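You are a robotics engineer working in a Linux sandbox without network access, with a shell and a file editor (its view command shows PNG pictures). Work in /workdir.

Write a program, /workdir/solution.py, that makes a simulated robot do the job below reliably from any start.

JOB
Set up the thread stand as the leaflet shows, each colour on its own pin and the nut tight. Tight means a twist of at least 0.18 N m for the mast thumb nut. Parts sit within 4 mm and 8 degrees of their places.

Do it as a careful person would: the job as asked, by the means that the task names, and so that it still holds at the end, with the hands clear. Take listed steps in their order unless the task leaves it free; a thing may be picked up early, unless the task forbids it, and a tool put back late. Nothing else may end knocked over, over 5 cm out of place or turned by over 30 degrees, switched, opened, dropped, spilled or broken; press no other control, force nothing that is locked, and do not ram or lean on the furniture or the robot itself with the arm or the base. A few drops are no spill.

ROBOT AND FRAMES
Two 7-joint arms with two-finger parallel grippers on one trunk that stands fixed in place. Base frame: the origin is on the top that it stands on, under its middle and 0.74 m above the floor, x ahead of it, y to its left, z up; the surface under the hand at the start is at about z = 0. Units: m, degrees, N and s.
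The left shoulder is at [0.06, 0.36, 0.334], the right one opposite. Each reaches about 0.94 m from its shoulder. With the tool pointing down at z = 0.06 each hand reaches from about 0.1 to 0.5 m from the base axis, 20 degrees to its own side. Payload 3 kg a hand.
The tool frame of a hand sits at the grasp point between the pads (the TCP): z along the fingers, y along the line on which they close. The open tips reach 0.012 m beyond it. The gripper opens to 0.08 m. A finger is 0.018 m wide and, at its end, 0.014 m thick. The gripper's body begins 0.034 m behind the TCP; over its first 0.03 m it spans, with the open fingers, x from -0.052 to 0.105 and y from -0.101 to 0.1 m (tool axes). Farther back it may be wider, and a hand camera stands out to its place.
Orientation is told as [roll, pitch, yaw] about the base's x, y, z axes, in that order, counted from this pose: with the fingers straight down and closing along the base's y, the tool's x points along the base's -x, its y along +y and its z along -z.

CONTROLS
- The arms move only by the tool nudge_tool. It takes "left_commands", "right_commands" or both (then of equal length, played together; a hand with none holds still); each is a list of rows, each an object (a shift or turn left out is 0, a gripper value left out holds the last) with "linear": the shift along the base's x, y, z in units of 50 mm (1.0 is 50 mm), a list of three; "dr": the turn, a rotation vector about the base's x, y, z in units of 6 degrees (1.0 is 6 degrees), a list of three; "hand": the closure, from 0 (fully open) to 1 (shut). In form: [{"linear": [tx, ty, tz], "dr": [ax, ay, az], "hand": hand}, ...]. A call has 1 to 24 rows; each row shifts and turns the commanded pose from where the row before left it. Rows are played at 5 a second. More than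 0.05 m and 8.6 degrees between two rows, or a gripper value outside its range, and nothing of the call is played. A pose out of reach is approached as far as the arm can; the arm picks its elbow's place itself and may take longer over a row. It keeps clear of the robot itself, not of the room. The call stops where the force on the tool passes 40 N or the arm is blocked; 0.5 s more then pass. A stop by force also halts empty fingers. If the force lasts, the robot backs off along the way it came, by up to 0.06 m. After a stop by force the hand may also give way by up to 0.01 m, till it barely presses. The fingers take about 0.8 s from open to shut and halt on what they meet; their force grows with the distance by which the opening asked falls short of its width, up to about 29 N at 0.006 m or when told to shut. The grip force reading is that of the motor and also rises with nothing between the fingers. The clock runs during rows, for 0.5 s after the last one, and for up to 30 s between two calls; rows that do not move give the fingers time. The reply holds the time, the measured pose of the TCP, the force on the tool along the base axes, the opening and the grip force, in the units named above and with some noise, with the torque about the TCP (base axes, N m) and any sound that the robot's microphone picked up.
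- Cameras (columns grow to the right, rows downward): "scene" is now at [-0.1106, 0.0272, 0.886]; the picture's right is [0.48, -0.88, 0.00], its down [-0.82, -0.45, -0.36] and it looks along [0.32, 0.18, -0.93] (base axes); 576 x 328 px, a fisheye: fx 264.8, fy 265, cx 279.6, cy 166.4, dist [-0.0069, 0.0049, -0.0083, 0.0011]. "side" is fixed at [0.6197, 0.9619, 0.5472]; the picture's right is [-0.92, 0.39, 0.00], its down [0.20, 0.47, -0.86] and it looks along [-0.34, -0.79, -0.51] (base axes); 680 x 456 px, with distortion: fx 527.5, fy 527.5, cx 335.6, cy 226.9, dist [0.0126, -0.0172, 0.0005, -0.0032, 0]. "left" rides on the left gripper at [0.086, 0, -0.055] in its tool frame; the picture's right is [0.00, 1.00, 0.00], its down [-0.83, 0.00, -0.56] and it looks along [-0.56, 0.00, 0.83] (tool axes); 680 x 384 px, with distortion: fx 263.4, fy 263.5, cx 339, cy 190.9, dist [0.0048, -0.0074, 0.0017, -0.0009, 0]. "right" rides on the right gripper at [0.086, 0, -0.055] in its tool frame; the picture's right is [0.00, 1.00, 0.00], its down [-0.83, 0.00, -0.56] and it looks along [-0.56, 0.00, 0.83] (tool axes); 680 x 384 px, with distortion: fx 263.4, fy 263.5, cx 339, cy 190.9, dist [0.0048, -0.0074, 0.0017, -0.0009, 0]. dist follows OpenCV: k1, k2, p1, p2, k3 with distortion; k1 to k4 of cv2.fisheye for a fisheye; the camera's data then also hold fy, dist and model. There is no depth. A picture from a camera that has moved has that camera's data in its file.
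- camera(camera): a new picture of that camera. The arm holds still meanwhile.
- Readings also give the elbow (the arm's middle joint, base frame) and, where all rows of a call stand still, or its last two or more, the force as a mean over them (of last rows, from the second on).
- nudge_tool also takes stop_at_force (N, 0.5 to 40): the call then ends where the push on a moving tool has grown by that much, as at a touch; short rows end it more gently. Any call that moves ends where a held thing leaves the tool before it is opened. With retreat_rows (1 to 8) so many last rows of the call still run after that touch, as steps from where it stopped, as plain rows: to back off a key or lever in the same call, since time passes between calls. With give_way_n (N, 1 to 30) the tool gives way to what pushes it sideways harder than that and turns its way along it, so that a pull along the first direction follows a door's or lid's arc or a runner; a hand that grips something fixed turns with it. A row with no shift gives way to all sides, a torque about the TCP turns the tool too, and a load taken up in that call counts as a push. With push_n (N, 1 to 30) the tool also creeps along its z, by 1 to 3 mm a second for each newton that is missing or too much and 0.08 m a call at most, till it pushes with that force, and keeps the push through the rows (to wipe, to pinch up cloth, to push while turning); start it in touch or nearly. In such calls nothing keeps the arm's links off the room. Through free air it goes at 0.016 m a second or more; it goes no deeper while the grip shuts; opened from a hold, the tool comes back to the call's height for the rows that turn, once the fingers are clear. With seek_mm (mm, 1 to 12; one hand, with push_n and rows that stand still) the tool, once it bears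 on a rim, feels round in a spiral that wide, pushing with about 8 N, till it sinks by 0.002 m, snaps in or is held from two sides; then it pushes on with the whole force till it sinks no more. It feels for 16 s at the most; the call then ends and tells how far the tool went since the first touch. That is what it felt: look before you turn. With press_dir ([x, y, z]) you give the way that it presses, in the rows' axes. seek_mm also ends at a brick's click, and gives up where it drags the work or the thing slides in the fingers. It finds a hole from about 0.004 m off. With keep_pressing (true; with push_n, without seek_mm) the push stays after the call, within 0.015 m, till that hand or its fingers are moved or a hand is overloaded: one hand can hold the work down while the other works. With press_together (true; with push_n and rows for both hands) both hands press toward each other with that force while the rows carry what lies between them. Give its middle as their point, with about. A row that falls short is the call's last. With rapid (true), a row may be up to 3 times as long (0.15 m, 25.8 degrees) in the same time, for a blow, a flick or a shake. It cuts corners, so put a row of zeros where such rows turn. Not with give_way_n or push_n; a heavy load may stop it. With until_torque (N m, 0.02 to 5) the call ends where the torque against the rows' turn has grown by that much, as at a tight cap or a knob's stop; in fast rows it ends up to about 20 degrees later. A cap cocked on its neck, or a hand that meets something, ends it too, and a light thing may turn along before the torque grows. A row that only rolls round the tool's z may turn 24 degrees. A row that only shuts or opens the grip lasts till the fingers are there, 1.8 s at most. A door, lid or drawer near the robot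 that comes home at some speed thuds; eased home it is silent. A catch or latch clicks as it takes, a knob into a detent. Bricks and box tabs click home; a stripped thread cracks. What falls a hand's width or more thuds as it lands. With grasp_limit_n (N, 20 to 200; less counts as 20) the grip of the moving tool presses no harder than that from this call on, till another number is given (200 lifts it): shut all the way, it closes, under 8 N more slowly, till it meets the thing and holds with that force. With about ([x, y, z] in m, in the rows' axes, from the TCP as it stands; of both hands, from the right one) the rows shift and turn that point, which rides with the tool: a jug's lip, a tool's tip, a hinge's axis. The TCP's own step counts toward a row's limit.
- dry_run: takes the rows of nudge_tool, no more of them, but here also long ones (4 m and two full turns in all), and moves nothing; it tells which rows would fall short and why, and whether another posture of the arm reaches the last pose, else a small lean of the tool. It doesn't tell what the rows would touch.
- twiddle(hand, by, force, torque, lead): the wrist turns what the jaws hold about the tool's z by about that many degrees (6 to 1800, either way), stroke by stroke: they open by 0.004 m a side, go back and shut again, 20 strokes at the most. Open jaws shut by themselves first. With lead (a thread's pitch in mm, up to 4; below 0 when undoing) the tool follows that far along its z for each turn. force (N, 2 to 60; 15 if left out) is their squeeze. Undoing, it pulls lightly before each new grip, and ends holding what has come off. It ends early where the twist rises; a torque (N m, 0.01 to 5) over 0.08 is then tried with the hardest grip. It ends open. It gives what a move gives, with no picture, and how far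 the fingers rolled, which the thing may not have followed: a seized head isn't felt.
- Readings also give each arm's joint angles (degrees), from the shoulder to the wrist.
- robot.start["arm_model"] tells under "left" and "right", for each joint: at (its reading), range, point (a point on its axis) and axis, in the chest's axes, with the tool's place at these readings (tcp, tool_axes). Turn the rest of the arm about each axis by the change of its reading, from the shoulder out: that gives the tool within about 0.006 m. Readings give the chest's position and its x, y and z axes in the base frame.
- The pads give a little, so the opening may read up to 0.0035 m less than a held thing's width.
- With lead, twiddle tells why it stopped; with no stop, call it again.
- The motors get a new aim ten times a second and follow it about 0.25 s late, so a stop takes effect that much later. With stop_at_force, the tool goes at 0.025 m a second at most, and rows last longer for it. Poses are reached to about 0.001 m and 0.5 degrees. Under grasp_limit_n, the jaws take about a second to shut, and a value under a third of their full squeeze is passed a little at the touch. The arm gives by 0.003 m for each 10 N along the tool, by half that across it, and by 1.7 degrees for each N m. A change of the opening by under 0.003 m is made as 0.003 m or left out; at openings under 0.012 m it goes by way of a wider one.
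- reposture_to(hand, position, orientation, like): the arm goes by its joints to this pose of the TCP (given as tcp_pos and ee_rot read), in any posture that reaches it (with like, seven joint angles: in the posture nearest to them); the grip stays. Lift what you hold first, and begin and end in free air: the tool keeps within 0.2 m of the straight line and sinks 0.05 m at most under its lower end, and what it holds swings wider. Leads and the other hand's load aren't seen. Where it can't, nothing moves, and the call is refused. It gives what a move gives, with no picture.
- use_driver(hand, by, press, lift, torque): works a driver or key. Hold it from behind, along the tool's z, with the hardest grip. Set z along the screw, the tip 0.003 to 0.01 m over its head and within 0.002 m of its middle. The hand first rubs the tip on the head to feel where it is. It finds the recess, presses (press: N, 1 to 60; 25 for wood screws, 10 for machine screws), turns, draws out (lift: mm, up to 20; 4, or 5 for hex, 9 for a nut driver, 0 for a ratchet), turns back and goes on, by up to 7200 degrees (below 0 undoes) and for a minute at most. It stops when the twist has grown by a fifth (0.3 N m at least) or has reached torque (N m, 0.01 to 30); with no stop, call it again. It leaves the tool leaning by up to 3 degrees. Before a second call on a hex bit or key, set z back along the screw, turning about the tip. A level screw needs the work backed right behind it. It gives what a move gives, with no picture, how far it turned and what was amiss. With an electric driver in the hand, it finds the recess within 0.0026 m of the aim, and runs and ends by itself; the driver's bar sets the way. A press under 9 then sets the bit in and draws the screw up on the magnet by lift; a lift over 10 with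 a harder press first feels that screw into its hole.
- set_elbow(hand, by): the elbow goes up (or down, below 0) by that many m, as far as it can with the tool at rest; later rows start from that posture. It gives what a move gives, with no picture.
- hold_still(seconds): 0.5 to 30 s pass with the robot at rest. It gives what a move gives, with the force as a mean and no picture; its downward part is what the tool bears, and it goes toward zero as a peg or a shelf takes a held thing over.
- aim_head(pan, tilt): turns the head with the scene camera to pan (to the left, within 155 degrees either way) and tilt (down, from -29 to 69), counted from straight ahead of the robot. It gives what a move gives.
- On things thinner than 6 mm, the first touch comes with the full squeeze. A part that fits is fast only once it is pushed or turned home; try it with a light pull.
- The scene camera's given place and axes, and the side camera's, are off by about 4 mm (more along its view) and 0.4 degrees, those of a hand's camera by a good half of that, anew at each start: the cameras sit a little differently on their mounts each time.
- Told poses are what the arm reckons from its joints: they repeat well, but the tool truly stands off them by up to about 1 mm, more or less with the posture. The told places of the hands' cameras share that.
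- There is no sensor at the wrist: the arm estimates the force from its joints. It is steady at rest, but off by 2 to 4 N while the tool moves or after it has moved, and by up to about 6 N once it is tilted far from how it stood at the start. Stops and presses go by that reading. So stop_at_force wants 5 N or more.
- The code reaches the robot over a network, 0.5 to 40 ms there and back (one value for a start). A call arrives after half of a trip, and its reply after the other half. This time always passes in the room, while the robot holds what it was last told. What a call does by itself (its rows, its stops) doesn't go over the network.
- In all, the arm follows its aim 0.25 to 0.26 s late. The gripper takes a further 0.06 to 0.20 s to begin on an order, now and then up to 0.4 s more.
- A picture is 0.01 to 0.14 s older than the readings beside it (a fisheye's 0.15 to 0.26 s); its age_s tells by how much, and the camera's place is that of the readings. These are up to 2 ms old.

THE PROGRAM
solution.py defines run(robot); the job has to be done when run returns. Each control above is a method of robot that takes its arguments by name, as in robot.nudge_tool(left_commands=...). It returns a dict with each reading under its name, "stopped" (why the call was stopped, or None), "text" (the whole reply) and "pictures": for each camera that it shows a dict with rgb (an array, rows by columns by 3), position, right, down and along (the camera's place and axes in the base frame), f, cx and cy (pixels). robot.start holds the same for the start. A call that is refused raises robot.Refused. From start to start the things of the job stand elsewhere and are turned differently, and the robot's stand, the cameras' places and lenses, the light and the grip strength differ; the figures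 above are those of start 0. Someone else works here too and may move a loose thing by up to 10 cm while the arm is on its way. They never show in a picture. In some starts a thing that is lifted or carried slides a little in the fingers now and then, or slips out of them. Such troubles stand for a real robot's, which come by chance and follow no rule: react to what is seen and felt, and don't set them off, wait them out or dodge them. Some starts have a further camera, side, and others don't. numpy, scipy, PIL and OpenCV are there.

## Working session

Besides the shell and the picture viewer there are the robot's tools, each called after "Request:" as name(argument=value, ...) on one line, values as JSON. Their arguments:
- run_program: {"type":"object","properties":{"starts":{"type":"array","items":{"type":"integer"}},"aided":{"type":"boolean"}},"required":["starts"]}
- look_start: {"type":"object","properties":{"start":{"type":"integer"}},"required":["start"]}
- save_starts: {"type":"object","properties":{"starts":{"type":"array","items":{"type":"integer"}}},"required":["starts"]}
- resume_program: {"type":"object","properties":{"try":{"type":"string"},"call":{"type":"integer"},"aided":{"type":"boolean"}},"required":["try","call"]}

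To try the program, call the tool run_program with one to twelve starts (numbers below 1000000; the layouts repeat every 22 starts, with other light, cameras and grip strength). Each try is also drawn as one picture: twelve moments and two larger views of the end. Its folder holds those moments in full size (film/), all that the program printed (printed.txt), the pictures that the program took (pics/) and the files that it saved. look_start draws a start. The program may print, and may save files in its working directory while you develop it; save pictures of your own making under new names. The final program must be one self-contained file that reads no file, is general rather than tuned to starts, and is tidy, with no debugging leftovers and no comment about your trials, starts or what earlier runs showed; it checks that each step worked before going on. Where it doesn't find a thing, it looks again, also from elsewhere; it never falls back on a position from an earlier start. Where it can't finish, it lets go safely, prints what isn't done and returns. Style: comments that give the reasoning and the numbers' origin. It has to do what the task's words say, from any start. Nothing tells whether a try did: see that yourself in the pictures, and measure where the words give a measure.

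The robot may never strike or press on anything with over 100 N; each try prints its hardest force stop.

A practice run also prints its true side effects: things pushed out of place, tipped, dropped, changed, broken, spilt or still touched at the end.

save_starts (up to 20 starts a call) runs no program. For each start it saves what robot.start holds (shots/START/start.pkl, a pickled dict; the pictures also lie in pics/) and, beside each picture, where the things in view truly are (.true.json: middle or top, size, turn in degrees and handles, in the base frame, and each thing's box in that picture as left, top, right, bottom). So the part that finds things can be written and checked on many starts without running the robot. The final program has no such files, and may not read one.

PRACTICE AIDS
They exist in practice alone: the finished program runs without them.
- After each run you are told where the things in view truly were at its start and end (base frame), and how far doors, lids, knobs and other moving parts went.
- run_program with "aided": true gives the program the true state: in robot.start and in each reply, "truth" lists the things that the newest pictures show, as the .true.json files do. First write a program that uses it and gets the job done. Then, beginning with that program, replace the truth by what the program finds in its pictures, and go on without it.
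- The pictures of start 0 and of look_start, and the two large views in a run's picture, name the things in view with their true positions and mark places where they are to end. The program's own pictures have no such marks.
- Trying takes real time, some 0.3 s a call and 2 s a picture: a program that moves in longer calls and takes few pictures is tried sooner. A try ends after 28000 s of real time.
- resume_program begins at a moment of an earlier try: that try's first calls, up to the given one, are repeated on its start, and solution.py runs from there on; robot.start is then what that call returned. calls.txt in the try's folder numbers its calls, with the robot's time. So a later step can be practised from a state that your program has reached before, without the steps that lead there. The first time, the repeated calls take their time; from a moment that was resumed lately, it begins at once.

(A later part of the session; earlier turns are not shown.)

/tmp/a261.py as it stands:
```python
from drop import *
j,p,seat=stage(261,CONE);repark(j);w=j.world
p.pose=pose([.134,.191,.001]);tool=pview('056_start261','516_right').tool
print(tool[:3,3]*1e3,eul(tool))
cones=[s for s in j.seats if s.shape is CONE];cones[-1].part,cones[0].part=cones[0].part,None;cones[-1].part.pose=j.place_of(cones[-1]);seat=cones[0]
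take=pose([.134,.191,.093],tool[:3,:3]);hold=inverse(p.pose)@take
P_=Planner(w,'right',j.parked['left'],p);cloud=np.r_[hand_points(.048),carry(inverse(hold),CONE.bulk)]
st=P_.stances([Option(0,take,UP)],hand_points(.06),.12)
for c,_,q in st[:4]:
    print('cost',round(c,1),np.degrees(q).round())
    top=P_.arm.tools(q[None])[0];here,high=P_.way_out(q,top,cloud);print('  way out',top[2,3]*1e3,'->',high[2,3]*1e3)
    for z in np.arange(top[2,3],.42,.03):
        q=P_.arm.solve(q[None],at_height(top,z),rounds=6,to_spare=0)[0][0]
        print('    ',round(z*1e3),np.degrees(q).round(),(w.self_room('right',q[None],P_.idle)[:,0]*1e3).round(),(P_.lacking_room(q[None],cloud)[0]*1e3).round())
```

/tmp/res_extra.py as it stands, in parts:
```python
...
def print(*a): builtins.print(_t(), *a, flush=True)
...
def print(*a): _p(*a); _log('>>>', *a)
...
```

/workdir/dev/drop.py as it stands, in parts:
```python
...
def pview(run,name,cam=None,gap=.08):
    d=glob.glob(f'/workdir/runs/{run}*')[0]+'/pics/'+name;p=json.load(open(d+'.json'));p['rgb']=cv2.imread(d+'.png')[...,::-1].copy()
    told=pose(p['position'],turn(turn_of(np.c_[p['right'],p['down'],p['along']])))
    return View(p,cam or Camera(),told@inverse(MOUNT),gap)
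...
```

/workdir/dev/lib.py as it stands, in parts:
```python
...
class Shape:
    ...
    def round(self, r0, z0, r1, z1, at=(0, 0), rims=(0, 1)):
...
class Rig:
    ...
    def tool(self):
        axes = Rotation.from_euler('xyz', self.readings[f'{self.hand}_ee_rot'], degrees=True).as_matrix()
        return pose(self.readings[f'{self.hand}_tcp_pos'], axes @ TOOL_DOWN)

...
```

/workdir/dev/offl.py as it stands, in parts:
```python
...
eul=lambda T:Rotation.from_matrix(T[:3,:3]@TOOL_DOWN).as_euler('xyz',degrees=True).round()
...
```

```bash
cd /workdir/dev; cat src/9b_job.py
```

```text
# ------------------------------------------------------------------- the job

HOVER = 0.012  # a part is aimed from this far over its pin
# Where to try, in units of a seat's play along the tool's x and y. The camera judges x worst.
MISSES = np.array([(0, 0), (1, 0), (-1, 0), (0, 1), (0, -1), (2, 0), (-2, 0)])
DODGES = 0.7 * np.array([(1, 0), (-1, 0), (0, 1), (0, -1), (1, 1), (-1, -1), (1, -1), (-1, 1)])
SHORT = 7 * MM  # a part may stop so far short on its pin: the fingertips reach 4 mm below a guide arm
STARTED = 5 * MM  # the nut is on its thread once it is so far down the stud
LET_FALL = 6 * MM  # the most that a part is let fall onto the table
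BRUSH = 4 * MM  # the step by which the room asked for is lessened, where there is no other way
HAND_SPAN = 0.17  # a part further off than this is in no hand's way
GOOD_ENOUGH = 3.3  # the cost of a plan that needs no bettering
SPARE_TRIES = 36  # for each step: one slip may cost a search, a neighbour cleared away and three turnings over
IN_VAIN = 12  # after so many tries in a row that lift nothing, a part counts as out of reach
TWIST, LEAST_TWIST = 0.3, 0.22  # N m: asked for, and accepted; the job wants 0.18

Plan = namedtuple('Plan', 'cost way hand part width takes seat goals tips')


class Unfinished(Exception):
    """The job can't go on."""


class Job(Watch):
    def __init__(self, robot):
        super().__init__(robot)
        self.tried = Counter()  # a way that has failed gives way to others
        self.origin = None  # where the load was taken from
        self.tight = False

    # ---- choosing what to do

    def effort(self, hand, part, options, cloud, level=0.0):
        """The cost of this hand's best stance for one of the options; infinite if it has none."""
        idle = other_hand(hand)
        planner = Planner(self.world, hand, self.parked.get(idle, self.posture(idle)), part)
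        stances = planner.stances(options, cloud, level, enough=1)
        return stances[0][0] if stances else np.inf

    def can_take(self, part, holds):
        takes = [take for _, _, width, tools in holds for take in pick_options(self.world, part, tools, width)]
        return any(self.effort(hand, part, takes, hand_points(0.08)[::5]) < np.inf for hand in HANDS)

    def best_plan(self, part, holds, seat, goals, tips=(0,), to_beat=np.inf):
        """The cheapest way to take the part in one of the holds and put it at one of the goal poses."""
        best, (drop, level) = None, (seat.drop, goals[0][2, 3] + seat.entry) if seat else (LET_FALL, 0)
        for cost, hold, width, tools in holds:
            if cost + 1 > to_beat:
                break
            takes = pick_options(self.world, part, tools, width)
            puts = takes and place_options(self.world, part, goals, hold, width, drop, tips)
            cloud = np.r_[hand_points(width)[::5], carry(inverse(hold), part.shape.bulk)]
            for hand in HANDS if puts else ():
                way = part.shape, *np.round(part.middle[:2] / 0.04), hand, round(cost, 2), hold[0, 2] > 0, width
                if self.tried[way] > 1 + self.world.brush / BRUSH:  # other means come before a third try
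                    continue
                across = ramp(part.middle[1] * (1 if hand == 'right' else -1), 0.05, 0.35)  # into the other arm's half
                total = cost + 1.5 * self.tried[way] + 0.3 * (hand != self.hand) + 3 * across
                if total < to_beat:
                    total += self.effort(hand, part, takes, cloud)
                if total < to_beat:
                    total += self.effort(hand, part, puts, cloud, level)
                if total < to_beat:
                    best, to_beat = Plan(total, way, hand, part, width, takes, seat, goals, tips), total
        return best

    def poses_on(self, seat):
        return [self.place_of(seat) @ spin for spin in spins(SPINS.get(seat.shape, 36))]

    def direct_plan(self, part, seat, to_beat=np.inf):
        holds = grips(part)
        if seat.shape is NUT:  # it is turned about the tool's own axis
            holds = [grip for grip in holds if grip[1][2, 2] < -0.999]
        return self.best_plan(part, holds, seat, self.poses_on(seat), to_beat=to_beat)

    def pairs(self, seats):
        """Which loose parts may go to which of these seats."""
        parts = self.loose(seats[0].shape)
        if seats[0].shape is not CONE:
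            return [(part, seats[0]) for part in parts]
        which, where = linear_sum_assignment([[thread_misfit(part, seat.name) for seat in seats] for part in parts])
        return [(parts[index], seats[other]) for index, other in zip(which, where)]

    def fallen_at_stand(self, part):
        """Whether a loose part lies on the stand, or has fallen over beside it."""
        points = carry(inverse(self.known(BASE)[0].pose) @ part.pose, part.shape.bulk)
        reach = HAND_SPAN if tilt(part.pose) > 40 * DEG else CONE.radius
        return abs(points[:, :2]).max(axis=1).min() < PIN_PITCH * MM + reach

    def on_thread(self, part):
        """A nut that is on its thread is only turned: a pull at it would draw the mast out."""
        seat = self.seats[-1]
        return part.shape is NUT and distance(part.pose, self.place_of(seat)) < seat.entry - STARTED

    def choose(self, seats):
        """A part that has fallen at the stand comes first, before the others hem it in. Else the
        easiest one does: that clears the way for the others. If there is no other way, the
        hand may brush the bin or the dish, which are light and give way by those few mm; and at the
        bottom of a move, it is left to the controller how near the robot's own parts it may come."""
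        every, best = self.pairs(seats), None
        urgent = [(part, seat) for part, seat in every if self.fallen_at_stand(part)]
        for pairs, self.world.brush in product((urgent, [pair for pair in every if pair not in urgent]), np.arange(4) * BRUSH):
            for part, seat in pairs:
                best = self.direct_plan(part, seat, best.cost if best else np.inf) or best
                if best and best.cost < GOOD_ENOUGH:
                    break
            for detour, (part, seat) in product((self.staging_plan, self.clearing_plan), pairs):
                best = best or detour(part, seat)
            if best:
                return best
        # The least sure one may lie otherwise than it seemed to: it is sought anew.
        self.world.forget(min((part for part, _ in every), key=lambda part: part.score))
        raise Mishap(f'no way is found to take a {seats[0].shape.name}')

    def free_spots(self, part):
        """Places on the mast's board or on the bare table beside it, the roomiest first."""
        base, board = self.known(BASE)[0], self.world.floors[1:]
        spots = np.array([(x, y, 0.0) for x in np.arange(0.2, 0.53, 0.02)
                          for y in np.arange(self.world.rest.pose[1, 3] - 0.08, base.pose[1, 3] + 0.05, 0.02)])
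        off_board = plane_distances(spots, board)[:, 0, [0, 1, 3, 4]].max(axis=1)
        spots[:, 2] = np.where(off_board < 0, BOARD_TOP, 0)
        spots = spots[abs(off_board) > part.shape.radius + 0.01]
        room = plane_distances(spots + UP * 4 * MM, self.world.obstacles(part)).max(axis=2).min(axis=1)
        off_shoulder = cdist(spots[:, :2], [arm.shoulder[:2] for arm in self.world.arms.values()]).min(axis=1)
        cramped = ramp(off_shoulder, 0.34, 0.31)  # there the elbow can't fold enough for a hand that points down
        order = np.argsort(-np.minimum(room, 0.1) + 0.1 * np.hypot(spots[:, 0] - 0.38, spots[:, 1]) + 0.05 * cramped)
        chosen = []
        for spot in spots[order][room[order] > part.shape.radius + 0.015]:
            if all(np.linalg.norm(spot - other) > 0.05 for other in chosen):
                chosen.append(spot)
        return chosen[:6]

    def righting_plan(self, part, spot):
        """Stand the part up at the spot; or, from its head, lay it on its side there. Near the table
        the hand leans through 70 degrees at most, so the part tips over the last 20 by itself."""
        if upturned(part):
            sides = [shifted(side, spot) for side in resting_poses(part.shape, [FALLEN[part.shape][0] + 20])]
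            return self.best_plan(part, grips(part), None, [side @ spin for side in sides[::2] for spin in spins(36)])
        return self.best_plan(part, grips(part), None, standing_poses(spot), TIPS.get(part.shape, (0,)))

    def staging_plan(self, part, seat):
        """A part that no one grip brings to its seat is first put down where one does. If it
        can't be stood up at once, it is laid in the open, facing a way from which it can."""
        def cost_from(frame, planner, aim):
            real, part.pose = part.pose, frame
            onward, part.pose = planner(part, aim), real
            return onward.cost if onward else np.inf

        holds = any_grips(self.world, part)
        if self.on_thread(part) or not self.can_take(part, grips(part) + holds):
            return None
        spots = []
        for spot in self.free_spots(part):
            if cost_from(pose(spot), self.direct_plan, seat) < np.inf:
                spots.append(spot)
                plan = self.righting_plan(part, spot)
                if plan:
                    return plan
        for spot in spots if holds else ():
            goals = lying_poses(self.world, part, spot)
            costs = np.array([cost_from(goal, self.righting_plan, spot) for goal in goals])
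            plan = costs.min(initial=np.inf) < np.inf and self.best_plan(part, holds, None, goals[costs < costs.min() + 2])
            if plan:
                return plan
        return None

    def clearing_plan(self, part, seat):
        """If it is loose neighbours that keep the hand from the part, the nearest is moved away."""
        others = [other for shape in (NUT, SPACER, HOLDER, PAD, CONE) for other in self.loose(shape)
                  if other is not part and distance(other.pose, part.pose) < HAND_SPAN]
        everything, self.world.parts = self.world.parts, [known for known in self.world.parts if known not in others]
        would_help = others and (self.direct_plan(part, seat) or self.staging_plan(part, seat))
        self.world.parts = everything
        for other in sorted(others, key=lambda other: distance(other.pose, part.pose)) if would_help else ():
            for spot in self.free_spots(other):
                plan = np.linalg.norm(spot - part.middle) > HAND_SPAN + 0.02 and self.righting_plan(other, spot)
                if plan:
                    return plan
        return None

    # ---- taking and putting

    def take(self, plan):
        """Look from the station and again from just over the part, so that a part that is being
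        moved shows as two pictures that disagree; then grip it and lift it."""
        part, planned = plan.part, plan.part.pose
        top = carry(planned, part.shape.bulk)[:, 2].max()
        self.use(plan.hand)
        self.width = plan.width
        self.release()
        hold = inverse(planned) @ self.approach(plan.takes, level=top)
        views, above = [], self.tool
        for last in (False, True):
            if not views or not inside(carry(self.tool, LENS[None]), self.world.cloths)[0]:
                views.append(self.look())
                self.watch(views[-1])
            others = self.in_view(part)
            if distance(part.pose, planned) < 6 * MM:
                settle(part, views, others, self.world)
            moved = distance(part.pose, planned) > 6 * MM or angle_between(part.pose[:3, 2], planned[:3, 2]) > 6 * DEG
            newest, shown = support(part, views[-1:], others, slack=2)
            if part.score < (FOUND if moved else DOUBTFUL) or (shown > 0.3 and newest < GONE / 2):
                self.world.forget(part)
                raise Mishap(f'a {part.shape.name} is not where it was')
            tool = part.pose @ hold  # a part that tilts a little more than it seemed to may take the hand too low
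            tool = shifted(tool, UP * max(0, 1.5 * MM - room_left(carry(tool[None], self.cloud), self.world.floors)[0]))
            room = room_left(carry(leg(self.tool, tool, 0.015), self.cloud), self.world.obstacles(part)).min()
            if moved or room < 0:
                raise Mishap(f'things have changed round a {part.shape.name}')
            goal = tool if last else between(tool, above, ramp(top + 0.024, tool[2, 3], above[2, 3]))
            if not self.feel_to(goal) and distance(self.tool, goal) > 3 * MM:
                self.feel_to(above, force=20)
                raise Mishap(f'the hand met something on its way down to a {part.shape.name}')
        self.set_gap(0)
        if abs(self.gap - plan.width) > (0.25 if plan.seat else 0.6) * plan.width + 3 * MM:
            self.release()
            self.feel_to(above, force=20)
            raise Mishap(f'the jaws did not get hold of a {part.shape.name}')
        if not plan.seat:  # jaws that come askew turn the part square to them
            self.width = min(self.width, self.gap + 5 * MM)
        self.grasp = self.hold = centred(part.shape, inverse(part.pose) @ self.tool)
        self.load, self.origin = part, part.pose
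        if not self.on_thread(part) and not self.feel_to(shifted(self.tool, above[:3, 3] - tool[:3, 3]), force=20):
            self.feel_to(tool)
            self.release()
            raise Mishap(f'the {part.shape.name} does not come free')

    def put_down(self, goals, tips):
        part = self.load
        tool = self.approach(place_options(self.world, part, goals, self.hold, self.width, LET_FALL, tips))
        view = self.look()
        view.screens = np.r_[view.screens, part.solids()]
        self.watch(view)
        if room_left(carry(leg(self.tool, tool, 0.015), self.cloud), self.world.obstacles(part)).min() < 0:
            raise Mishap('the spot is no longer free')
        self.feel_to(shifted(tool, UP * 0.015))
        self.feel_to(shifted(tool, -UP * 2 * MM), 2 * MM)
        self.release()
        if tilt(part.pose) < 30 * DEG:  # it falls square onto its foot
            part.pose = levelled(part.pose)
        part.pose = shifted(part.pose, UP * (lowest(Part(part.shape, goals[0])) + SAG - lowest(part)))
        self.feel_to(shifted(self.tool, UP * 0.03))

    def aimed(self, seat, end, height, miss=(0, 0)):
        """The tool pose that holds the load at a height over its seat; end tells how it is turned."""
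        tool = self.carrier(seat).pose @ at_height(end, seat.local[2, 3] + height) @ self.hold
        across = tool[:3, 1] * [1, 1, 0]
        return shifted(tool, seat.play * (miss[0] * np.cross(UP, across) + miss[1] * across))

    def look_from_aside(self, seat):
        """The load hides its pin, so the first picture is taken from a step aside. The mast's top
        is too small to tell its distance by one picture: it is seen from either side."""
        here, solids, views = self.tool, self.world.obstacles(self.load), []
        for steps in [(0.04, 0.02), (-0.04, -0.02)] if seat.carrier is MAST else [(0.03, -0.03, 0.015, -0.015)]:
            asides = [shifted(here, here[:3, 1] * [1, 1, 0] * step) for step in (*steps, 0)]
            room = room_left(carry(np.array(asides), self.cloud), solids)
            self.feel_to(asides[np.minimum(room, 0.01).argmax()])
            views.append(self.look_at_load())
        self.watch(views[-1])
        self.track(seat, views)
        self.feel_to(here)
        return views

    def aim(self, seat, end, asides):
        """Hover over the pin till a picture shows load and pin in line."""
        for _ in range(4):
            hover = self.aimed(seat, end, seat.entry + HOVER)
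            if np.linalg.norm((hover - self.tool)[:2, 3]) > 0.015:
                raise Mishap(f'the seat of the {seat.name} has moved')
            if not self.feel_to(at_height(hover, max(hover[2, 3], self.tool[2, 3]))) or not self.feel_to(hover):
                raise Mishap(f'the {seat.name} met something over its seat')
            self.track(seat, [*asides, self.look_at_load()])
            if distance(self.aimed(seat, end, seat.entry + HOVER), self.tool) < 2 * MM:
                return
        raise Mishap(f'the {seat.name} does not come to rest over its seat')

    def height_over(self, seat):
        return (inverse(self.place_of(seat)) @ self.load.pose)[2, 3]

    def lower(self, seat, height, step, **options):
        """Go along the seat's axis till the load is at this height over it."""
        shift = self.place_of(seat)[:3, 2] * (height - self.height_over(seat))
        self.move(leg(self.tool, shifted(self.tool, shift), step), **options)

    def thread(self, seat, end, miss):
        """Lower the load onto its pin, as far as the hand can follow. False if it has met the rim instead."""
        self.feel_to(self.aimed(seat, end, seat.entry + 3 * MM, miss))
        self.lower(seat, seat.entry - 5 * MM, 2 * MM, stop_at_force=TOUCH)
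        if seat.shape is NUT:
            return self.start_thread(seat)
        least = end[2, 3] - seat.local[2, 3]
        for options in [{'stop_at_force': TOUCH}] + [{'stop_at_force': 12, 'give_way_n': 3}] * 3:  # if it binds, the pin guides the hand
            before = self.height_over(seat)
            if least + SHORT < before < seat.entry - 2 * MM:
                self.lower(seat, least + MM, GENTLE, **options)
            if 'give_way_n' in options and self.height_over(seat) > before - 2 * MM:
                break
        enough = max(least, seat.drop) + SHORT
        for dodge in DODGES if seat.carrier is MAST else ():  # it may have passed the stud and stand on the tenon
            if enough < self.height_over(seat) < seat.entry - 5 * MM:
                self.feel_to(self.aimed(seat, end, self.height_over(seat) + 2 * MM, miss + dodge))
                self.lower(seat, least + MM, GENTLE, stop_at_force=TOUCH)
        return self.height_over(seat) < enough

    def start_thread(self, seat):
        """A light push while it turns centres the nut on the stud's tip and starts the thread."""
        spare = self.world.arms[self.hand].limits[1, 6] - self.posture(self.hand)[6] - 15 * DEG
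        rows = int(np.clip(spare / (12 * DEG), 1, 20))
        self.nudge([{'dr': [0, 0, -2]}] * rows, push_n=5)
        if self.height_over(seat) < seat.entry - STARTED:
            return True
        self.lower(seat, seat.entry + HOVER, 0.01, stop_at_force=TOUCH)
        self.nudge([{'dr': [0, 0, 2]}] * rows)
        return False

    def bring(self, seat):
        """Take the load to its seat and lower it on."""
        part = self.load
        options = place_options(self.world, part, self.poses_on(seat), self.hold, self.width, seat.drop)
        wound_back = (lambda posture: posture[6]) if seat.shape is NUT else None
        tool = self.approach(options, level=self.place_of(seat)[2, 3] + seat.entry, extra_cost=wound_back)
        end = inverse(self.carrier(seat).pose) @ tool @ inverse(self.hold)
        asides = self.look_from_aside(seat)
        for miss in MISSES:
            self.aim(seat, end, asides)
            if self.thread(seat, end, miss):
                return
            print(f'The {seat.name} has met the rim of its seat.')
        self.feel_to(shifted(self.tool, UP * HOVER))
        raise Mishap(f'the {seat.name} does not go on')

    def put_on(self, seat):
        part, least = self.load, GONE
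        try:
            if not self.on_thread(part):
                self.bring(seat)
        except Mishap as mishap:  # a slip over the seat may be noticed only after a step aside
            if self.load or np.linalg.norm((part.pose - self.place_of(seat))[:2, 3]) > 0.05 or seat.shape is NUT:
                raise
            print(f'It may have fallen into place: {mishap}.')
            self.world.parts.append(self.world.lost.pop(part.shape))
            least = FOUND  # it wasn't felt to go on, so the pictures alone have to show it
        self.release()
        seat.part = part
        if seat.shape is NUT:
            self.tighten(seat)
        self.check(seat, least)

    def tighten(self, seat):
        """Run the nut down stroke by stroke, with the tool on the stud's axis, up to the twist."""
        place = self.place_of(seat)
        height = (inverse(place) @ seat.part.pose)[2, 3] + GRIPS[NUT][0][0] * MM
        self.feel_to(pose(place[:3, 3] + height * place[:3, 2], self.tool[:3, :3]))
        for _ in range(8):  # a call makes about 2.5 turns, and the stud has 6 left
            stopped = self.call('twiddle', hand=self.hand, by=1800, lead=1.0, torque=TWIST) or ''
            slipping = re.search(r'at about ([0-9.]+) N m', stopped)
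            self.tight = 'rose to the torque' in stopped or bool(slipping) and float(slipping[1]) >= LEAST_TWIST
            if self.tight or 'nothing' in stopped:
                break
        self.set_gap(0.05)

    def check(self, seat, least):
        """Draw the hand off and see, with this least support, that the part is home; if not, it counts as loose again."""
        part, place = seat.part, self.place_of(seat)
        part.pose = place
        top = place[2, 3] + max(seat.entry, part.shape.height)
        self.feel_to(at_height(self.tool, max(self.tool[2, 3], top + 0.024)), force=12)
        views = [self.look()]
        self.track(seat, views)
        if not self.sits(seat, views, least):
            views += self.views_round(place[:3, 3], 0.22)
            self.track(seat, views)
            if not self.sits(seat, views, least):
                seat.part = None
                if self.tight:
                    raise Unfinished('the nut has stuck on its thread')
                if part.score < FOUND:
                    self.world.forget(part)
                raise Mishap(f'the {seat.name} is not home')

    # ---- the whole

    def set_aside(self):
        """Put the load down on a free spot, standing if the grip allows it or else as it hangs; or back."""
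        part = self.load
        spots = self.free_spots(part)
        for goals, tips in ([(standing_poses(spot), TIPS.get(part.shape, (0,))) for spot in spots]
                            + [(lying_poses(self.world, part, spot), (0,)) for spot in spots] + [([self.origin], (0,))]):
            try:
                self.put_down(goals, tips)
            except Mishap as mishap:
                print(f'Elsewhere: {mishap}.')
            if not self.load:
                return
        raise Unfinished(f'there is nowhere to put the {part.shape.name}')

    def deliver(self, plan):
        for tries_left in (2, 1, 0):
            try:
                return self.put_on(plan.seat) if plan.seat else self.put_down(plan.goals, plan.tips)
            except Mishap as mishap:
                if not self.load or not tries_left:
                    raise
                print(f'Once more: {mishap}.')
        return None

    def do_step(self, seats):
        last_lift = 0
        for count in range(SPARE_TRIES + len(seats)):
            wanting = [seat for seat in seats if seat.part is None]
            if not wanting or count - last_lift > IN_VAIN:
                break
            try:
                self.world.margins[:] = MARGINS
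                if self.astray:
                    self.hunt_stand()
                shape = wanting[0].shape
                self.hunt(shape, len(wanting) if shape is CONE else 1)  # the colours are told apart by comparing them
                plan = self.choose(wanting)
                self.tried[plan.way] += 1
                self.take(plan)
                last_lift = count
                self.deliver(plan)
            except Mishap as mishap:
                print(f'Once more: {mishap}.')
                if self.load:
                    self.set_aside()
        if any(seat.part is None for seat in seats):
            raise Unfinished('the tries are used up')

    def do(self):
        self.survey()
        for seats in self.steps:
            self.do_step(seats)

    def finish(self):
        """Let go of any load, get both hands clear, and say what isn't done."""
        for action in (self.set_aside, self.park):
            try:
                if self.load or action == self.park:
                    action()
            except (Unfinished, Mishap) as reason:
                print(f'At the end: {reason}.')
        left = [seat.name for seat in self.seats if seat.part is None] + ['tightening the nut'] * (not self.tight)
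        print(f'Not done: {", ".join(left)}.' if left else 'The thread stand is set up, and its nut is tight.')


def run(robot):
    job = Job(robot)
    try:
        job.do()
    except (Unfinished, Mishap) as reason:
        print(f'Stopping: {reason}.')
    job.finish()
```

```bash
cd /workdir/dev; grep -n "def leg" -A14 src/*.py; grep -n -i "refus" ../runs/056_start259/calls.txt | cut -c1-400; cat ../runs/056_start259/printed.txt; cat ../runs/056_start261/printed.txt | head -30
```

```text
src/6_room.py:138:def leg(start, end, step=STEP):
src/6_room.py-139-    swing = np.linalg.norm(turn_of(end[:3, :3] @ start[:3, :3].T))
src/6_room.py-140-    count = int(np.ceil(max(distance(start, end) / step, swing / (7.5 * DEG), 1)))
src/6_room.py-141-    return np.array([between(start, end, share) for share in np.arange(1, count + 1) / count])
src/6_room.py-142-
src/6_room.py-143-
src/6_room.py-144-def strides(start, end, share=1.0):
src/6_room.py-145-    count = int(np.ceil(abs((end - start) / STRIDE).max() / share + 1e-6))
src/6_room.py-146-    return np.linspace(start, end, count + 1)[1:]
src/6_room.py-147-
src/6_room.py-148-
src/6_room.py-149-def at_height(frame, z):
src/6_room.py-150-    return shifted(frame, UP * (z - frame[2, 3]))
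src/6_room.py-151-
src/6_room.py-152-
A picture is left out: the left arm finds no way there
Once more: things have changed round a nut.
Once more: nudge_tool was refused: row 1 steps farther than a row can; nothing moved.
Once more: nudge_tool was refused: row 1 steps farther than a row can; nothing moved.
Once more: nudge_tool was refused: row 1 steps farther than a row can; nothing moved.
The thread stand is set up, and its nut is tight.
Once more: things have changed round a cone.
Once more: the right arm is kept from going there.
Once more: the right arm is kept from going there.
Once more: the right arm is kept from going there.
Elsewhere: the right arm is kept from going there.
Elsewhere: the right arm is kept from going there.
Elsewhere: the right arm is kept from going there.
Elsewhere: the right arm is kept from going there.
Elsewhere: the right arm is kept from going there.
Elsewhere: the right arm is kept from going there.
Elsewhere: the right arm is kept from going there.
Elsewhere: the right arm is kept from going there.
Elsewhere: the right arm is kept from going there.
Elsewhere: the right arm finds no way there.
Elsewhere: the right arm is kept from going there.
Elsewhere: the right arm is kept from going there.
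Elsewhere: the right arm finds no way there.
Stopping: there is nowhere to put the cone.
Elsewhere: the right arm is kept from going there.
Elsewhere: the right arm is kept from going there.
Elsewhere: the right arm is kept from going there.
Elsewhere: the right arm finds no way there.
Elsewhere: the right arm finds no way there.
Elsewhere: the right arm is kept from going there.
Elsewhere: the right arm is kept from going there.
Elsewhere: the right arm is kept from going there.
Elsewhere: the right arm is kept from going there.
Elsewhere: the right arm finds no way there.
Elsewhere: the right arm finds no way there.
Elsewhere: the right arm is kept from going there.
```

```bash
cd /workdir/dev; wc -l ../runs/056_start259/calls.txt; tail -75 ../runs/056_start259/calls.txt | cut -c1-260; echo; sed -n '505,535p' ../runs/056_start261/calls.txt | cut -c1-400
```

```text
745 ../runs/056_start259/calls.txt
671 1259.6 s nudge_tool
672 1260.7 s nudge_tool
673 1262.4 s hold_still
674 1263.9 s nudge_tool
675 1266.7 s reposture_to
676 1269.9 s reposture_to
677 1269.9 s dry_run
678 1269.9 s camera
679 1274.9 s nudge_tool
680 1279.8 s nudge_tool
681 1281.1 s nudge_tool
682 1283.6 s nudge_tool
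683 1285.3 s hold_still
684 1286.6 s nudge_tool
685 1288.7 s nudge_tool
686 1297.2 s nudge_tool
687 1299.1 s reposture_to
688 1300.9 s reposture_to
689 1303.0 s reposture_to
690 1305.1 s reposture_to
691 1305.1 s dry_run
692 1305.1 s camera
693 1310.1 s nudge_tool
694 1314.6 s nudge_tool
695 1314.7 s camera
696 1317.6 s nudge_tool
697 1319.2 s nudge_tool
698 1325.6 s nudge_tool
699 1327.7 s reposture_to
700 1327.8 s dry_run
701 1327.8 s camera
702 1332.7 s nudge_tool
703 1337.6 s nudge_tool
704 1339.0 s nudge_tool
705 1341.6 s nudge_tool
706 1343.3 s hold_still
707 1344.6 s nudge_tool
708 1346.7 s nudge_tool
709 1349.0 s nudge_tool
710 1350.1 s reposture_to
711 1350.1 s dry_run
712 1350.1 s camera
713 1355.1 s nudge_tool
714 1359.4 s nudge_tool
715 1359.4 s camera
716 1362.2 s nudge_tool
717 1363.7 s nudge_tool
718 1370.1 s nudge_tool
719 1371.3 s nudge_tool
720 1372.9 s reposture_to
721 1374.0 s reposture_to
722 1375.6 s reposture_to
723 1375.6 s dry_run
724 1378.1 s nudge_tool
725 1378.1 s camera
726 1382.3 s nudge_tool
727 1382.3 s camera
728 1384.9 s nudge_tool
729 1386.1 s nudge_tool
730 1387.6 s nudge_tool
731 1387.6 s camera
732 1389.4 s nudge_tool
733 1391.2 s nudge_tool
734 1395.7 s nudge_tool
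735 1397.4 s nudge_tool
736 1398.5 s nudge_tool
737 1462.5 s twiddle
738 1528.0 s twiddle
739 1561.4 s twiddle
740 1562.7 s nudge_tool
741 1564.8 s nudge_tool
742 1564.8 s camera
743 1566.1 s nudge_tool
744 1568.4 s reposture_to
745 1569.9 s reposture_to

505 938.0 s nudge_tool
506 938.8 s nudge_tool
507 939.7 s nudge_tool
508 940.5 s nudge_tool
509 941.4 s nudge_tool
510 942.3 s nudge_tool
511 943.2 s nudge_tool
512 944.1 s nudge_tool
513 944.9 s nudge_tool
514 945.8 s nudge_tool
515 946.6 s nudge_tool
516 947.5 s nudge_tool
517 948.4 s nudge_tool
518 949.2 s nudge_tool
519 950.1 s nudge_tool
520 951.0 s nudge_tool
521 951.8 s nudge_tool
522 952.6 s nudge_tool
523 953.5 s nudge_tool
524 954.3 s nudge_tool
525 955.1 s nudge_tool
526 956.0 s nudge_tool
527 956.9 s nudge_tool
528 957.8 s nudge_tool
529 958.7 s nudge_tool
530 959.6 s nudge_tool
531 960.5 s nudge_tool
532 961.4 s nudge_tool
533 962.2 s nudge_tool
534 963.1 s nudge_tool
535 964.1 s nudge_tool
```

```bash
cd /workdir/dev; cat src/1_geom.py | sed -n 1,100p; export OMP_NUM_THREADS=1 PYTHONPATH=$PYTHONPATH:.; timeout 200 python3 /tmp/a261.py
```

```text
"""Set up the thread stand as its leaflet shows.

The parts are known shapes. The hand cameras find them by matching those shapes
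to the edges in the pictures; a model of the arms and of the workplace chooses
grips and paths that touch nothing else. Every part is looked at before it is
taken, in the hand before it is put on, and again after the hand has let go.

Lengths are in m and angles in rad, except in the drawings of the parts (mm)
and where a name or a comment says degrees. A pose is a 4 x 4 matrix.
"""
import re
from collections import Counter, namedtuple
from copy import copy
from itertools import product

import cv2
import numpy as np
from scipy.optimize import linear_sum_assignment
from scipy.sparse.csgraph import dijkstra
from scipy.spatial.distance import cdist
from scipy.spatial.transform import Rotation

MM = 1e-3
DEG = np.pi / 180
UP = np.array([0.0, 0.0, 1.0])
HANDS = ('left', 'right')
TOOL_DOWN = np.diag([-1.0, 1.0, -1.0])  # the tool's axes at roll = pitch = yaw = 0


# ------------------------------------------------------------------ geometry

def turn(vector):
    return Rotation.from_rotvec(vector).as_matrix()


def turn_of(matrix):
    return Rotation.from_matrix(matrix).as_rotvec()


def about_y(angle):
    return turn([0, angle, 0])


def about_z(angle):
    return turn([0, 0, angle])


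def pose(place=(0, 0, 0), axes=np.eye(3)):
    result = np.eye(4)
    result[:3, :3], result[:3, 3] = axes, place
    return result


def shifted(frame, shift):
    return pose(frame[:3, 3] + shift, frame[:3, :3])


def inverse(frame):
    return pose(-frame[:3, 3] @ frame[:3, :3], frame[:3, :3].T)


def carry(frame, points):
    """Points given in a frame (or in each of a stack of frames), seen from outside it."""
    return points @ np.swapaxes(frame[..., :3, :3], -1, -2) + frame[..., None, :3, 3]


def between(first, second, share):
    swing = turn_of(second[:3, :3] @ first[:3, :3].T)
    return pose(first[:3, 3] + share * (second[:3, 3] - first[:3, 3]),
                turn(share * swing) @ first[:3, :3])


def distance(first, second):
    return np.linalg.norm(first[:3, 3] - second[:3, 3])


def angle_between(first, second):
    return np.arccos(np.clip(first @ second, -1, 1))


def tilt(frame):
    return angle_between(frame[:3, 2], UP)


def unit(vectors):
    return vectors / (np.linalg.norm(vectors, axis=-1, keepdims=True) + 1e-12)


def ramp(value, low, high):
    return np.clip((value - low) / (high - low), 0, 1)


# A solid is a convex body: rows (n, d) of planes, with n . x + d < 0 inside. All
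# have as many planes, so that one product tests points against many of them.
SIDES = 16
NO_SOLIDS = np.zeros((0, SIDES + 2, 4))


def frustum(r0, z0, r1, z1, at=(0, 0)):
    angles = np.arange(SIDES) * 2 * np.pi / SIDES
park left [460. 640. 280.] [ 35.  -6.  -0. 134.  -0.  52.  35.]
park right [ 440. -560.  280.] [-28. -17.  -0. 145.  -0.  52. -28.]
[133.8 190.7 142.5] [  0. -20. 100.]
cost 0.1 [ 70.  12.  13. 138.  17.  11. -33.]
  way out 162.6124785866272 -> 252.61247858662728
     163 [ 70.  12.  13. 138.  17.  11. -33.] [248.  51. 207.  28.] [  0.   0. -75.]
     193 [ 70.   8.  13. 138.  16.  15. -32.] [248.  33. 189.  32.] [  0.   0. -45.]
     223 [ 70.   4.  12. 138.  15.  20. -31.] [249.  20. 169.  33.] [  0.   0. -15.]
     253 [ 70.   1.  12. 137.  15.  24. -30.] [252.  13. 150.  34.] [0. 0. 0.]
     283 [ 70.  -2.  12. 135.  14.  29. -29.] [257.  15. 132.  36.] [0. 0. 0.]
     313 [ 70.  -5.  12. 134.  13.  33. -28.] [263.  24. 118.  40.] [0. 0. 0.]
     343 [ 70.  -7.  11. 131.  13.  37. -27.] [268.  32. 106.  44.] [0. 0. 0.]
     373 [ 70.  -9.  11. 129.  12.  42. -27.] [275.  40.  97.  48.] [0. 0. 0.]
     403 [ 69. -11.  11. 126.  12.  46. -26.] [280.  54.  85.  48.] [0. 0. 0.]
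cost 0.1 [ 47.  15.  34. 139.  -4.  10. -18.]
  way out 162.61247910742617 -> 252.61247910742622
     163 [ 47.  15.  34. 139.  -4.  10. -18.] [205.  51. 207.  33.] [  0.   0. -75.]
     193 [ 42.  10.  39. 139.   1.  14. -21.] [208.  33. 189.  35.] [  0.   0. -45.]
     223 [ 39.   6.  43. 138.   8.  19. -25.] [217.  20. 169.  36.] [  0.   0. -15.]
     253 [ 37.   1.  45. 137.  13.  24. -29.] [224.  13. 150.  35.] [0. 0. 0.]
     283 [ 36.  -3.  46. 135.  17.  29. -31.] [233.  15. 132.  35.] [0. 0. 0.]
     313 [ 36.  -7.  45. 133.  20.  34. -33.] [244.  24. 118.  35.] [0. 0. 0.]
     343 [ 36. -10.  44. 131.  21.  39. -33.] [257.  32. 106.  34.] [0. 0. 0.]
     373 [ 36. -12.  43. 128.  22.  44. -34.] [271.  40.  97.  34.] [0. 0. 0.]
     403 [ 36. -14.  42. 125.  22.  48. -33.] [287.  54.  85.  36.] [0. 0. 0.]
cost 0.2 [ 35.  17.  43. 138. -19.  11.  -6.]
  way out 162.61247960298908 -> 252.61247960298917
     163 [ 35.  17.  43. 138. -19.  11.  -6.] [179.  51. 207.  41.] [  0.   0. -75.]
     193 [ 27.  14.  53. 138. -12.  15. -11.] [181.  33. 189.  41.] [  0.   0. -45.]
     223 [ 19.   9.  62. 138.  -3.  19. -18.] [191.  20. 169.  42.] [  0.   0. -15.]
     253 [ 10.   2.  72. 137.  10.  24. -27.] [205.  13. 150.  37.] [0. 0. 0.]
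     283 [  6.  -9.  76. 134.  28.  31. -39.] [220.  15. 132.  24.] [0. 0. 0.]
     313 [ 10. -14.  70. 132.  33.  38. -42.] [234.  24. 118.  17.] [0. 0. 0.]
     343 [ 13. -18.  66. 130.  35.  43. -42.] [249.  32. 106.  15.] [0. 0. 0.]
     373 [ 14. -20.  63. 127.  35.  48. -42.] [264.  40.  97.  13.] [0. 0. 0.]
     403 [ 15. -22.  60. 124.  35.  53. -42.] [280.  54.  85.  14.] [0. 0. 0.]
cost 0.2 [ 94.  13.  -9. 137.  32.  13. -45.]
  way out 162.6124786610952 -> 252.61247866109525
     163 [ 94.  13.  -9. 137.  32.  13. -45.] [265.  43. 207.  27.] [  0.   0. -75.]
     193 [ 96.   8. -12. 138.  26.  16. -39.] [262.  33. 189.  27.] [  0.   0. -45.]
     223 [ 97.   4. -15. 137.  20.  20. -34.] [258.  20. 169.  32.] [  0.   0. -15.]
     253 [ 98.   1. -16. 137.  15.  24. -30.] [256.  13. 150.  34.] [0. 0. 0.]
     283 [ 98.  -2. -16. 135.  12.  28. -27.] [256.  15. 132.  38.] [0. 0. 0.]
     313 [ 98.  -5. -16. 134.   9.  33. -25.] [258.  24. 118.  45.] [0. 0. 0.]
     343 [ 97.  -8. -16. 132.   7.  37. -23.] [262.  32. 106.  50.] [0. 0. 0.]
     373 [ 97.  -9. -16. 129.   6.  41. -22.] [268.  40.  97.  52.] [0. 0. 0.]
     403 [ 97. -11. -15. 126.   5.  46. -21.] [274.  54.  85.  52.] [0. 0. 0.]
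```

```bash
cd /workdir/dev; sed -n '595,672p' ../runs/056_start259/calls.txt | awk '{printf "%s:%s:%s ", $1,$2,$4} END {print ""}'; export OMP_NUM_THREADS=1 PYTHONPATH=$PYTHONPATH:.; python3 - <<'EOF'
from drop import *
R='056_start259'
fs=[f.split('/')[-1][:-5] for f in sorted(glob.glob(f'/workdir/runs/{R}/pics/*t.json'),key=lambda p:int(p.split('/')[-1].split('_')[0]))]
for f in fs[-30:]:
    v=pview(R,f);print(f,(v.tool[:3,3]*1e3).round(1),eul(v.tool))
EOF
cat src/7_grips.py | sed -n 60,176p
```

```text
595:1129.8:nudge_tool 596:1131.4:reposture_to 597:1131.4:dry_run 598:1131.4:camera 599:1136.4:nudge_tool 600:1141.3:nudge_tool 601:1142.6:nudge_tool 602:1144.7:nudge_tool 603:1146.4:hold_still 604:1147.7:nudge_tool 605:1149.8:nudge_tool 606:1156.0:nudge_tool 607:1158.6:reposture_to 608:1161.2:reposture_to 609:1163.9:reposture_to 610:1163.9:dry_run 611:1163.9:camera 612:1165.5:reposture_to 613:1165.5:dry_run 614:1165.5:camera 615:1170.5:nudge_tool 616:1174.8:nudge_tool 617:1174.8:camera 618:1177.8:nudge_tool 619:1179.1:nudge_tool 620:1185.4:nudge_tool 621:1186.7:nudge_tool 622:1188.0:reposture_to 623:1189.2:reposture_to 624:1189.2:dry_run 625:1191.7:nudge_tool 626:1191.7:camera 627:1196.1:nudge_tool 628:1196.2:camera 629:1198.8:nudge_tool 630:1201.4:nudge_tool 631:1203.3:nudge_tool 632:1203.3:camera 633:1205.1:nudge_tool 634:1206.8:hold_still 635:1207.9:nudge_tool 636:1209.6:hold_still 637:1211.1:nudge_tool 638:1212.5:reposture_to 639:1214.0:reposture_to 640:1216.0:reposture_to 641:1217.6:reposture_to 642:1219.1:reposture_to 643:1219.1:dry_run 644:1221.6:nudge_tool 645:1221.6:camera 646:1225.8:nudge_tool 647:1225.8:camera 648:1228.4:nudge_tool 649:1229.5:nudge_tool 650:1231.4:nudge_tool 651:1231.5:camera 652:1233.1:nudge_tool 653:1234.3:nudge_tool 654:1236.0:hold_still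 655:1237.4:nudge_tool 656:1238.8:reposture_to 657:1240.1:reposture_to 658:1241.5:reposture_to 659:1242.9:reposture_to 660:1244.3:reposture_to 661:1246.0:reposture_to 662:1246.0:dry_run 663:1248.6:nudge_tool 664:1248.6:camera 665:1252.7:nudge_tool 666:1252.7:camera 667:1255.3:nudge_tool 668:1256.5:nudge_tool 669:1258.0:nudge_tool 670:1258.0:camera 671:1259.6:nudge_tool 672:1260.7:nudge_tool 
611_left [318.6 421.6  46.1] [-0. 20. -0.]
621_left [376.2  26.  271.3] [   1.   20. -131.]
623_left [315.9  78.3 270.8] [   1.   20. -131.]
627_left [346.8  52.6 256.9] [   0.   19. -131.]
634_left [347.9  52.1 258.7] [   0.   20. -131.]
643_right [ 531.9 -269.1  158.9] [ -0.  -0. -78.]
646_right [ 531.8 -268.9   51.5] [ -0.  -1. -76.]
653_right [ 355.  -165.3  166.2] [ -0.  -0. -48.]
667_right [ 360.7 -162.1  161.8] [   2.  -10. -164.]
670_right [ 360.3 -162.1  159.7] [   0.   -0. -160.]
673_right [ 360.7 -162.5   49.6] [   0.   -0. -160.]
682_right [374.8  25.2 272.7] [  -0.    0. -131.]
684_right [314.2  77.3 272.2] [  -0.    0. -131.]
688_right [345.   51.2 258.6] [  -0.   45. -132.]
703_right [305.9  62.  270.7] [ 0. 51. 79.]
705_right [384.   45.9 271.6] [-0. 52. 79.]
709_right [346.3  53.1 257.9] [ 1. 50. 80.]
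723_right [357.8  15.3 268.4] [  -0.   51. -161.]
725_right [331.7  90.5 269.6] [  -0.   51. -161.]
729_right [344.7  50.4 260. ] [  -1.   53. -162.]
738_right [ 358.2 -161.7  164.2] [  0.  43. -40.]
753_right [ 359.3 -164.   161.5] [   0.  -10. -150.]
756_right [ 362.5 -163.9   50. ] [   0.  -10. -150.]
762_right [ 419.1 -142.7  163.1] [ -0. -10. 150.]
773_right [ 419.8 -143.4  159.6] [ -0.  -0. 150.]
777_right [ 419.8 -143.1   49.2] [ -0.  -0. 150.]
787_right [375.9  25.6 270.4] [  -0.    0. -131.]
789_right [315.8  78.2 270.6] [  -0.    0. -131.]
793_right [345.5  51.6 262.5] [  -0.   -2. -131.]
806_right [345.6  54.1 260.8] [-1. -0. 53.]
    blind = part.shape is ARM  # a camera that leans down to a guide arm sees nothing beyond it
    holds = [(cost + abs(abs(lean) - (0 if upright else 45)) / 15 + 1.5 * (blind and lean < 0),
              pose(UP * height * MM, about_y(lean * DEG) @ TOOL_DOWN), width * MM)
             for height, width, cost in table for lean in LEANS if abs(lean) <= 60 or not upright]
    if part.shape is PAD and upright:  # a grip 4 mm short of the middle spares some reach; much more would squeeze the pad out
        holds += [(cost + 3, shifted(hold, [-np.sign(hold[0, 2]) * 4 * MM, 0, 0]), width)
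                  for cost, hold, width in holds if 0.4 < abs(hold[0, 2]) < 0.8]
    return [(cost, hold, width, [part.pose @ spin @ hold for spin in spins(SPINS.get(part.shape, 36))])
            for cost, hold, width in sorted(holds, key=lambda grip: grip[0])]


def any_grips(world, part):
    """The same for a part that is only to be moved, however it lies: by its sides or by its ends,
    askew, away from its middle, and with one end of the palm raised. Of these many, a sample of
    the plainer ones that leave the hand room is returned."""
    long_way = np.eye(3)[0 if part.shape is ARM else 2]
    axis, reach = part.pose[:3, :3] @ long_way, np.ptp(part.shape.bulk @ long_way) / 2 - 0.012
    offsets = np.linspace(-reach, reach, 7 if reach > 0.03 else 3) if reach > 0.01 else [0]
    quarters = range(0, 360, 180 if reach > 0.02 else 90)  # the jaws span only a short part from end to end
    lean, roll, askew, quarter, back, offset = np.array(list(product(
        LEANS[:11], (0, 14, -14, 26, -26), (0, 12, -12, 24, -24), quarters, (0, 5 * MM, 9 * MM), offsets))).T
    yaw = np.arctan2(axis[1], axis[0]) + (quarter + askew) * DEG
    tools = np.tile(np.eye(4), (len(yaw), 1, 1))
    tools[:, :3, :3] = Rotation.from_euler('ZXY', np.c_[yaw, roll * DEG, lean * DEG]).as_matrix() @ TOOL_DOWN
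    tools[:, :3, 3] = part.middle + offset[:, None] * axis - back[:, None] * tools[:, :3, 2]
    costs = abs(lean) / 15 + abs(roll) / 14 + abs(askew) / 10 + back / (5 * MM) + abs(offset) / 0.03
    costs[(quarter % 180 > 0) & (offset != 0)] = np.inf
    order = np.argsort(costs + 2 * np.random.default_rng().random(len(costs)))[:np.isfinite(costs).sum()]
    holds, solids, outline = [], world.obstacles(part), hand_points(0.04)[::9]
    for batch in np.array_split(order, len(order) // 200 + 1):
        for index in batch[room_left(carry(tools[batch], outline), np.r_[solids, world.floors]) > -6 * MM]:
            hold = inverse(part.pose) @ tools[index]
            bulk = carry(inverse(hold), part.shape.bulk)
            width = np.ptp(bulk[abs(bulk[:, 0]) < abs(bulk[:, 0]).min() + 0.02, 1])
            if width < 0.066 and pick_options(world, part, [tools[index]], width):
                holds.append((costs[index], hold, width, [tools[index]]))
        if len(holds) > 150:
            break
    return sorted(holds, key=lambda grip: grip[0])


def centred(shape, hold):
    """The hold after the jaws have shut: they draw the part to their middle."""
    if abs(hold[2, 1]) > 0.5:  # held by its ends
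        return shifted(hold, UP * (shape.height / 2 - hold[2, 3]))
    return shifted(hold, -hold[:3, 1] * (hold[:2, 1] @ hold[:2, 3]))


def standing_poses(spot):
    return [pose(spot) @ spin for spin in spins(12)]


def lying_poses(world, part, spot):
    """The part at the spot as it lies now, facing any way in which it has room."""
    lying = shifted(part.pose, -np.r_[part.middle[:2], lowest(part)])
    frames = np.array(standing_poses(spot)) @ lying
    return frames[room_left(carry(frames, part.shape.bulk), world.obstacles(part)) > 0.01]


def opening(width):
    return min(0.08, width + 0.011)


def usable(tool):
    """The fingers point downward, and close about level."""
    return tool[2, 2] < -np.cos(70 * DEG) and abs(tool[2, 1]) < np.sin(28 * DEG)


def hand_options(world, tools, gap, solids, rise_by=0.0, floor=0.0, most_lift=6 * MM, aslant=False):
    """Those tool poses that leave the hand room, down to them from straight above or, if that is
    allowed, along the fingers. A pose is raised as far as the table asks, and by up to rise_by
    for other things."""
    cloud, options = hand_points(gap), []
    for tool in filter(usable, tools):
        points = carry(tool, cloud)
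        lift = max(0, 2 * MM - min(room_left(points[None], world.floors)[0], points[:, 2].min() - floor))
        if lift > most_lift + rise_by:
            continue
        cost, rise = np.inf, 0
        for extra in np.arange(lift, max(lift, rise_by) + MM / 2, 2 * MM):
            if extra / (30 * MM) > cost:
                break
            room = room_left((points + UP * extra)[None], solids)[0]
            if room > SNUG:
                cost, rise = min((cost, rise), (3 * ramp(room, 7 * MM, SNUG) + extra / (30 * MM), extra))
        cost += 2.5 * inside(points[::8], world.cloths).any()
        shares = (0, 0.4, 1) if aslant and tool[2, 2] > -np.cos(8 * DEG) else (0,)
        for share in shares if cost < np.inf else ():
            slant = UP + share * (tool[:3, 2] / tool[2, 2] - UP)
            room = room_left(points + UP * rise + np.array([0.015, 0.04, 0.08])[:, None, None] * slant, solids).min()
            if room > SNUG:
                options.append(Option(cost + share + 2 * ramp(room, 12 * MM, SNUG) + lift / (3 * MM),
                                      shifted(tool, UP * rise), slant))
    return options


def pick_options(world, part, tools, width):
    raised = lowest(part) > SLAT_TOP - 3 * MM
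    on_slats = raised and part.shape is ARM
    rise_by = 2 * MM * (raised and not on_slats)  # a part on the base may seem to be sunk into it by so much
    lying_mast = part.shape is MAST and tilt(part.pose) > 40 * DEG  # the fingertips' corners will do for it
    return hand_options(world, tools, opening(width), world.obstacles(), rise_by, floor=max(0, lowest(part) - 7 * MM * on_slats),
                        most_lift=(12 if lying_mast else 6) * MM, aslant=part.shape is not MAST or lying_mast)


def place_options(world, part, goals, hold, width, drop, tips=(0,)):
    """Tool poses that put the part, held so, at one of the goal poses; or tipped by one of some
    angles, from which it falls square by itself."""
    options, solids = [], world.obstacles(part)
    for tip in tips:
        tipped = pose(axes=turn(hold[:3, 1] * tip * DEG))
        tipped = shifted(tipped, -UP * carry(tipped, part.shape.bulk)[:, 2].min() * (tip != 0))
        found = hand_options(world, [goal @ tipped @ hold for goal in goals], opening(width), solids, rise_by=drop)
        options += [option._replace(cost=option.cost + abs(tip) / 8) for option in found]
    return options
```

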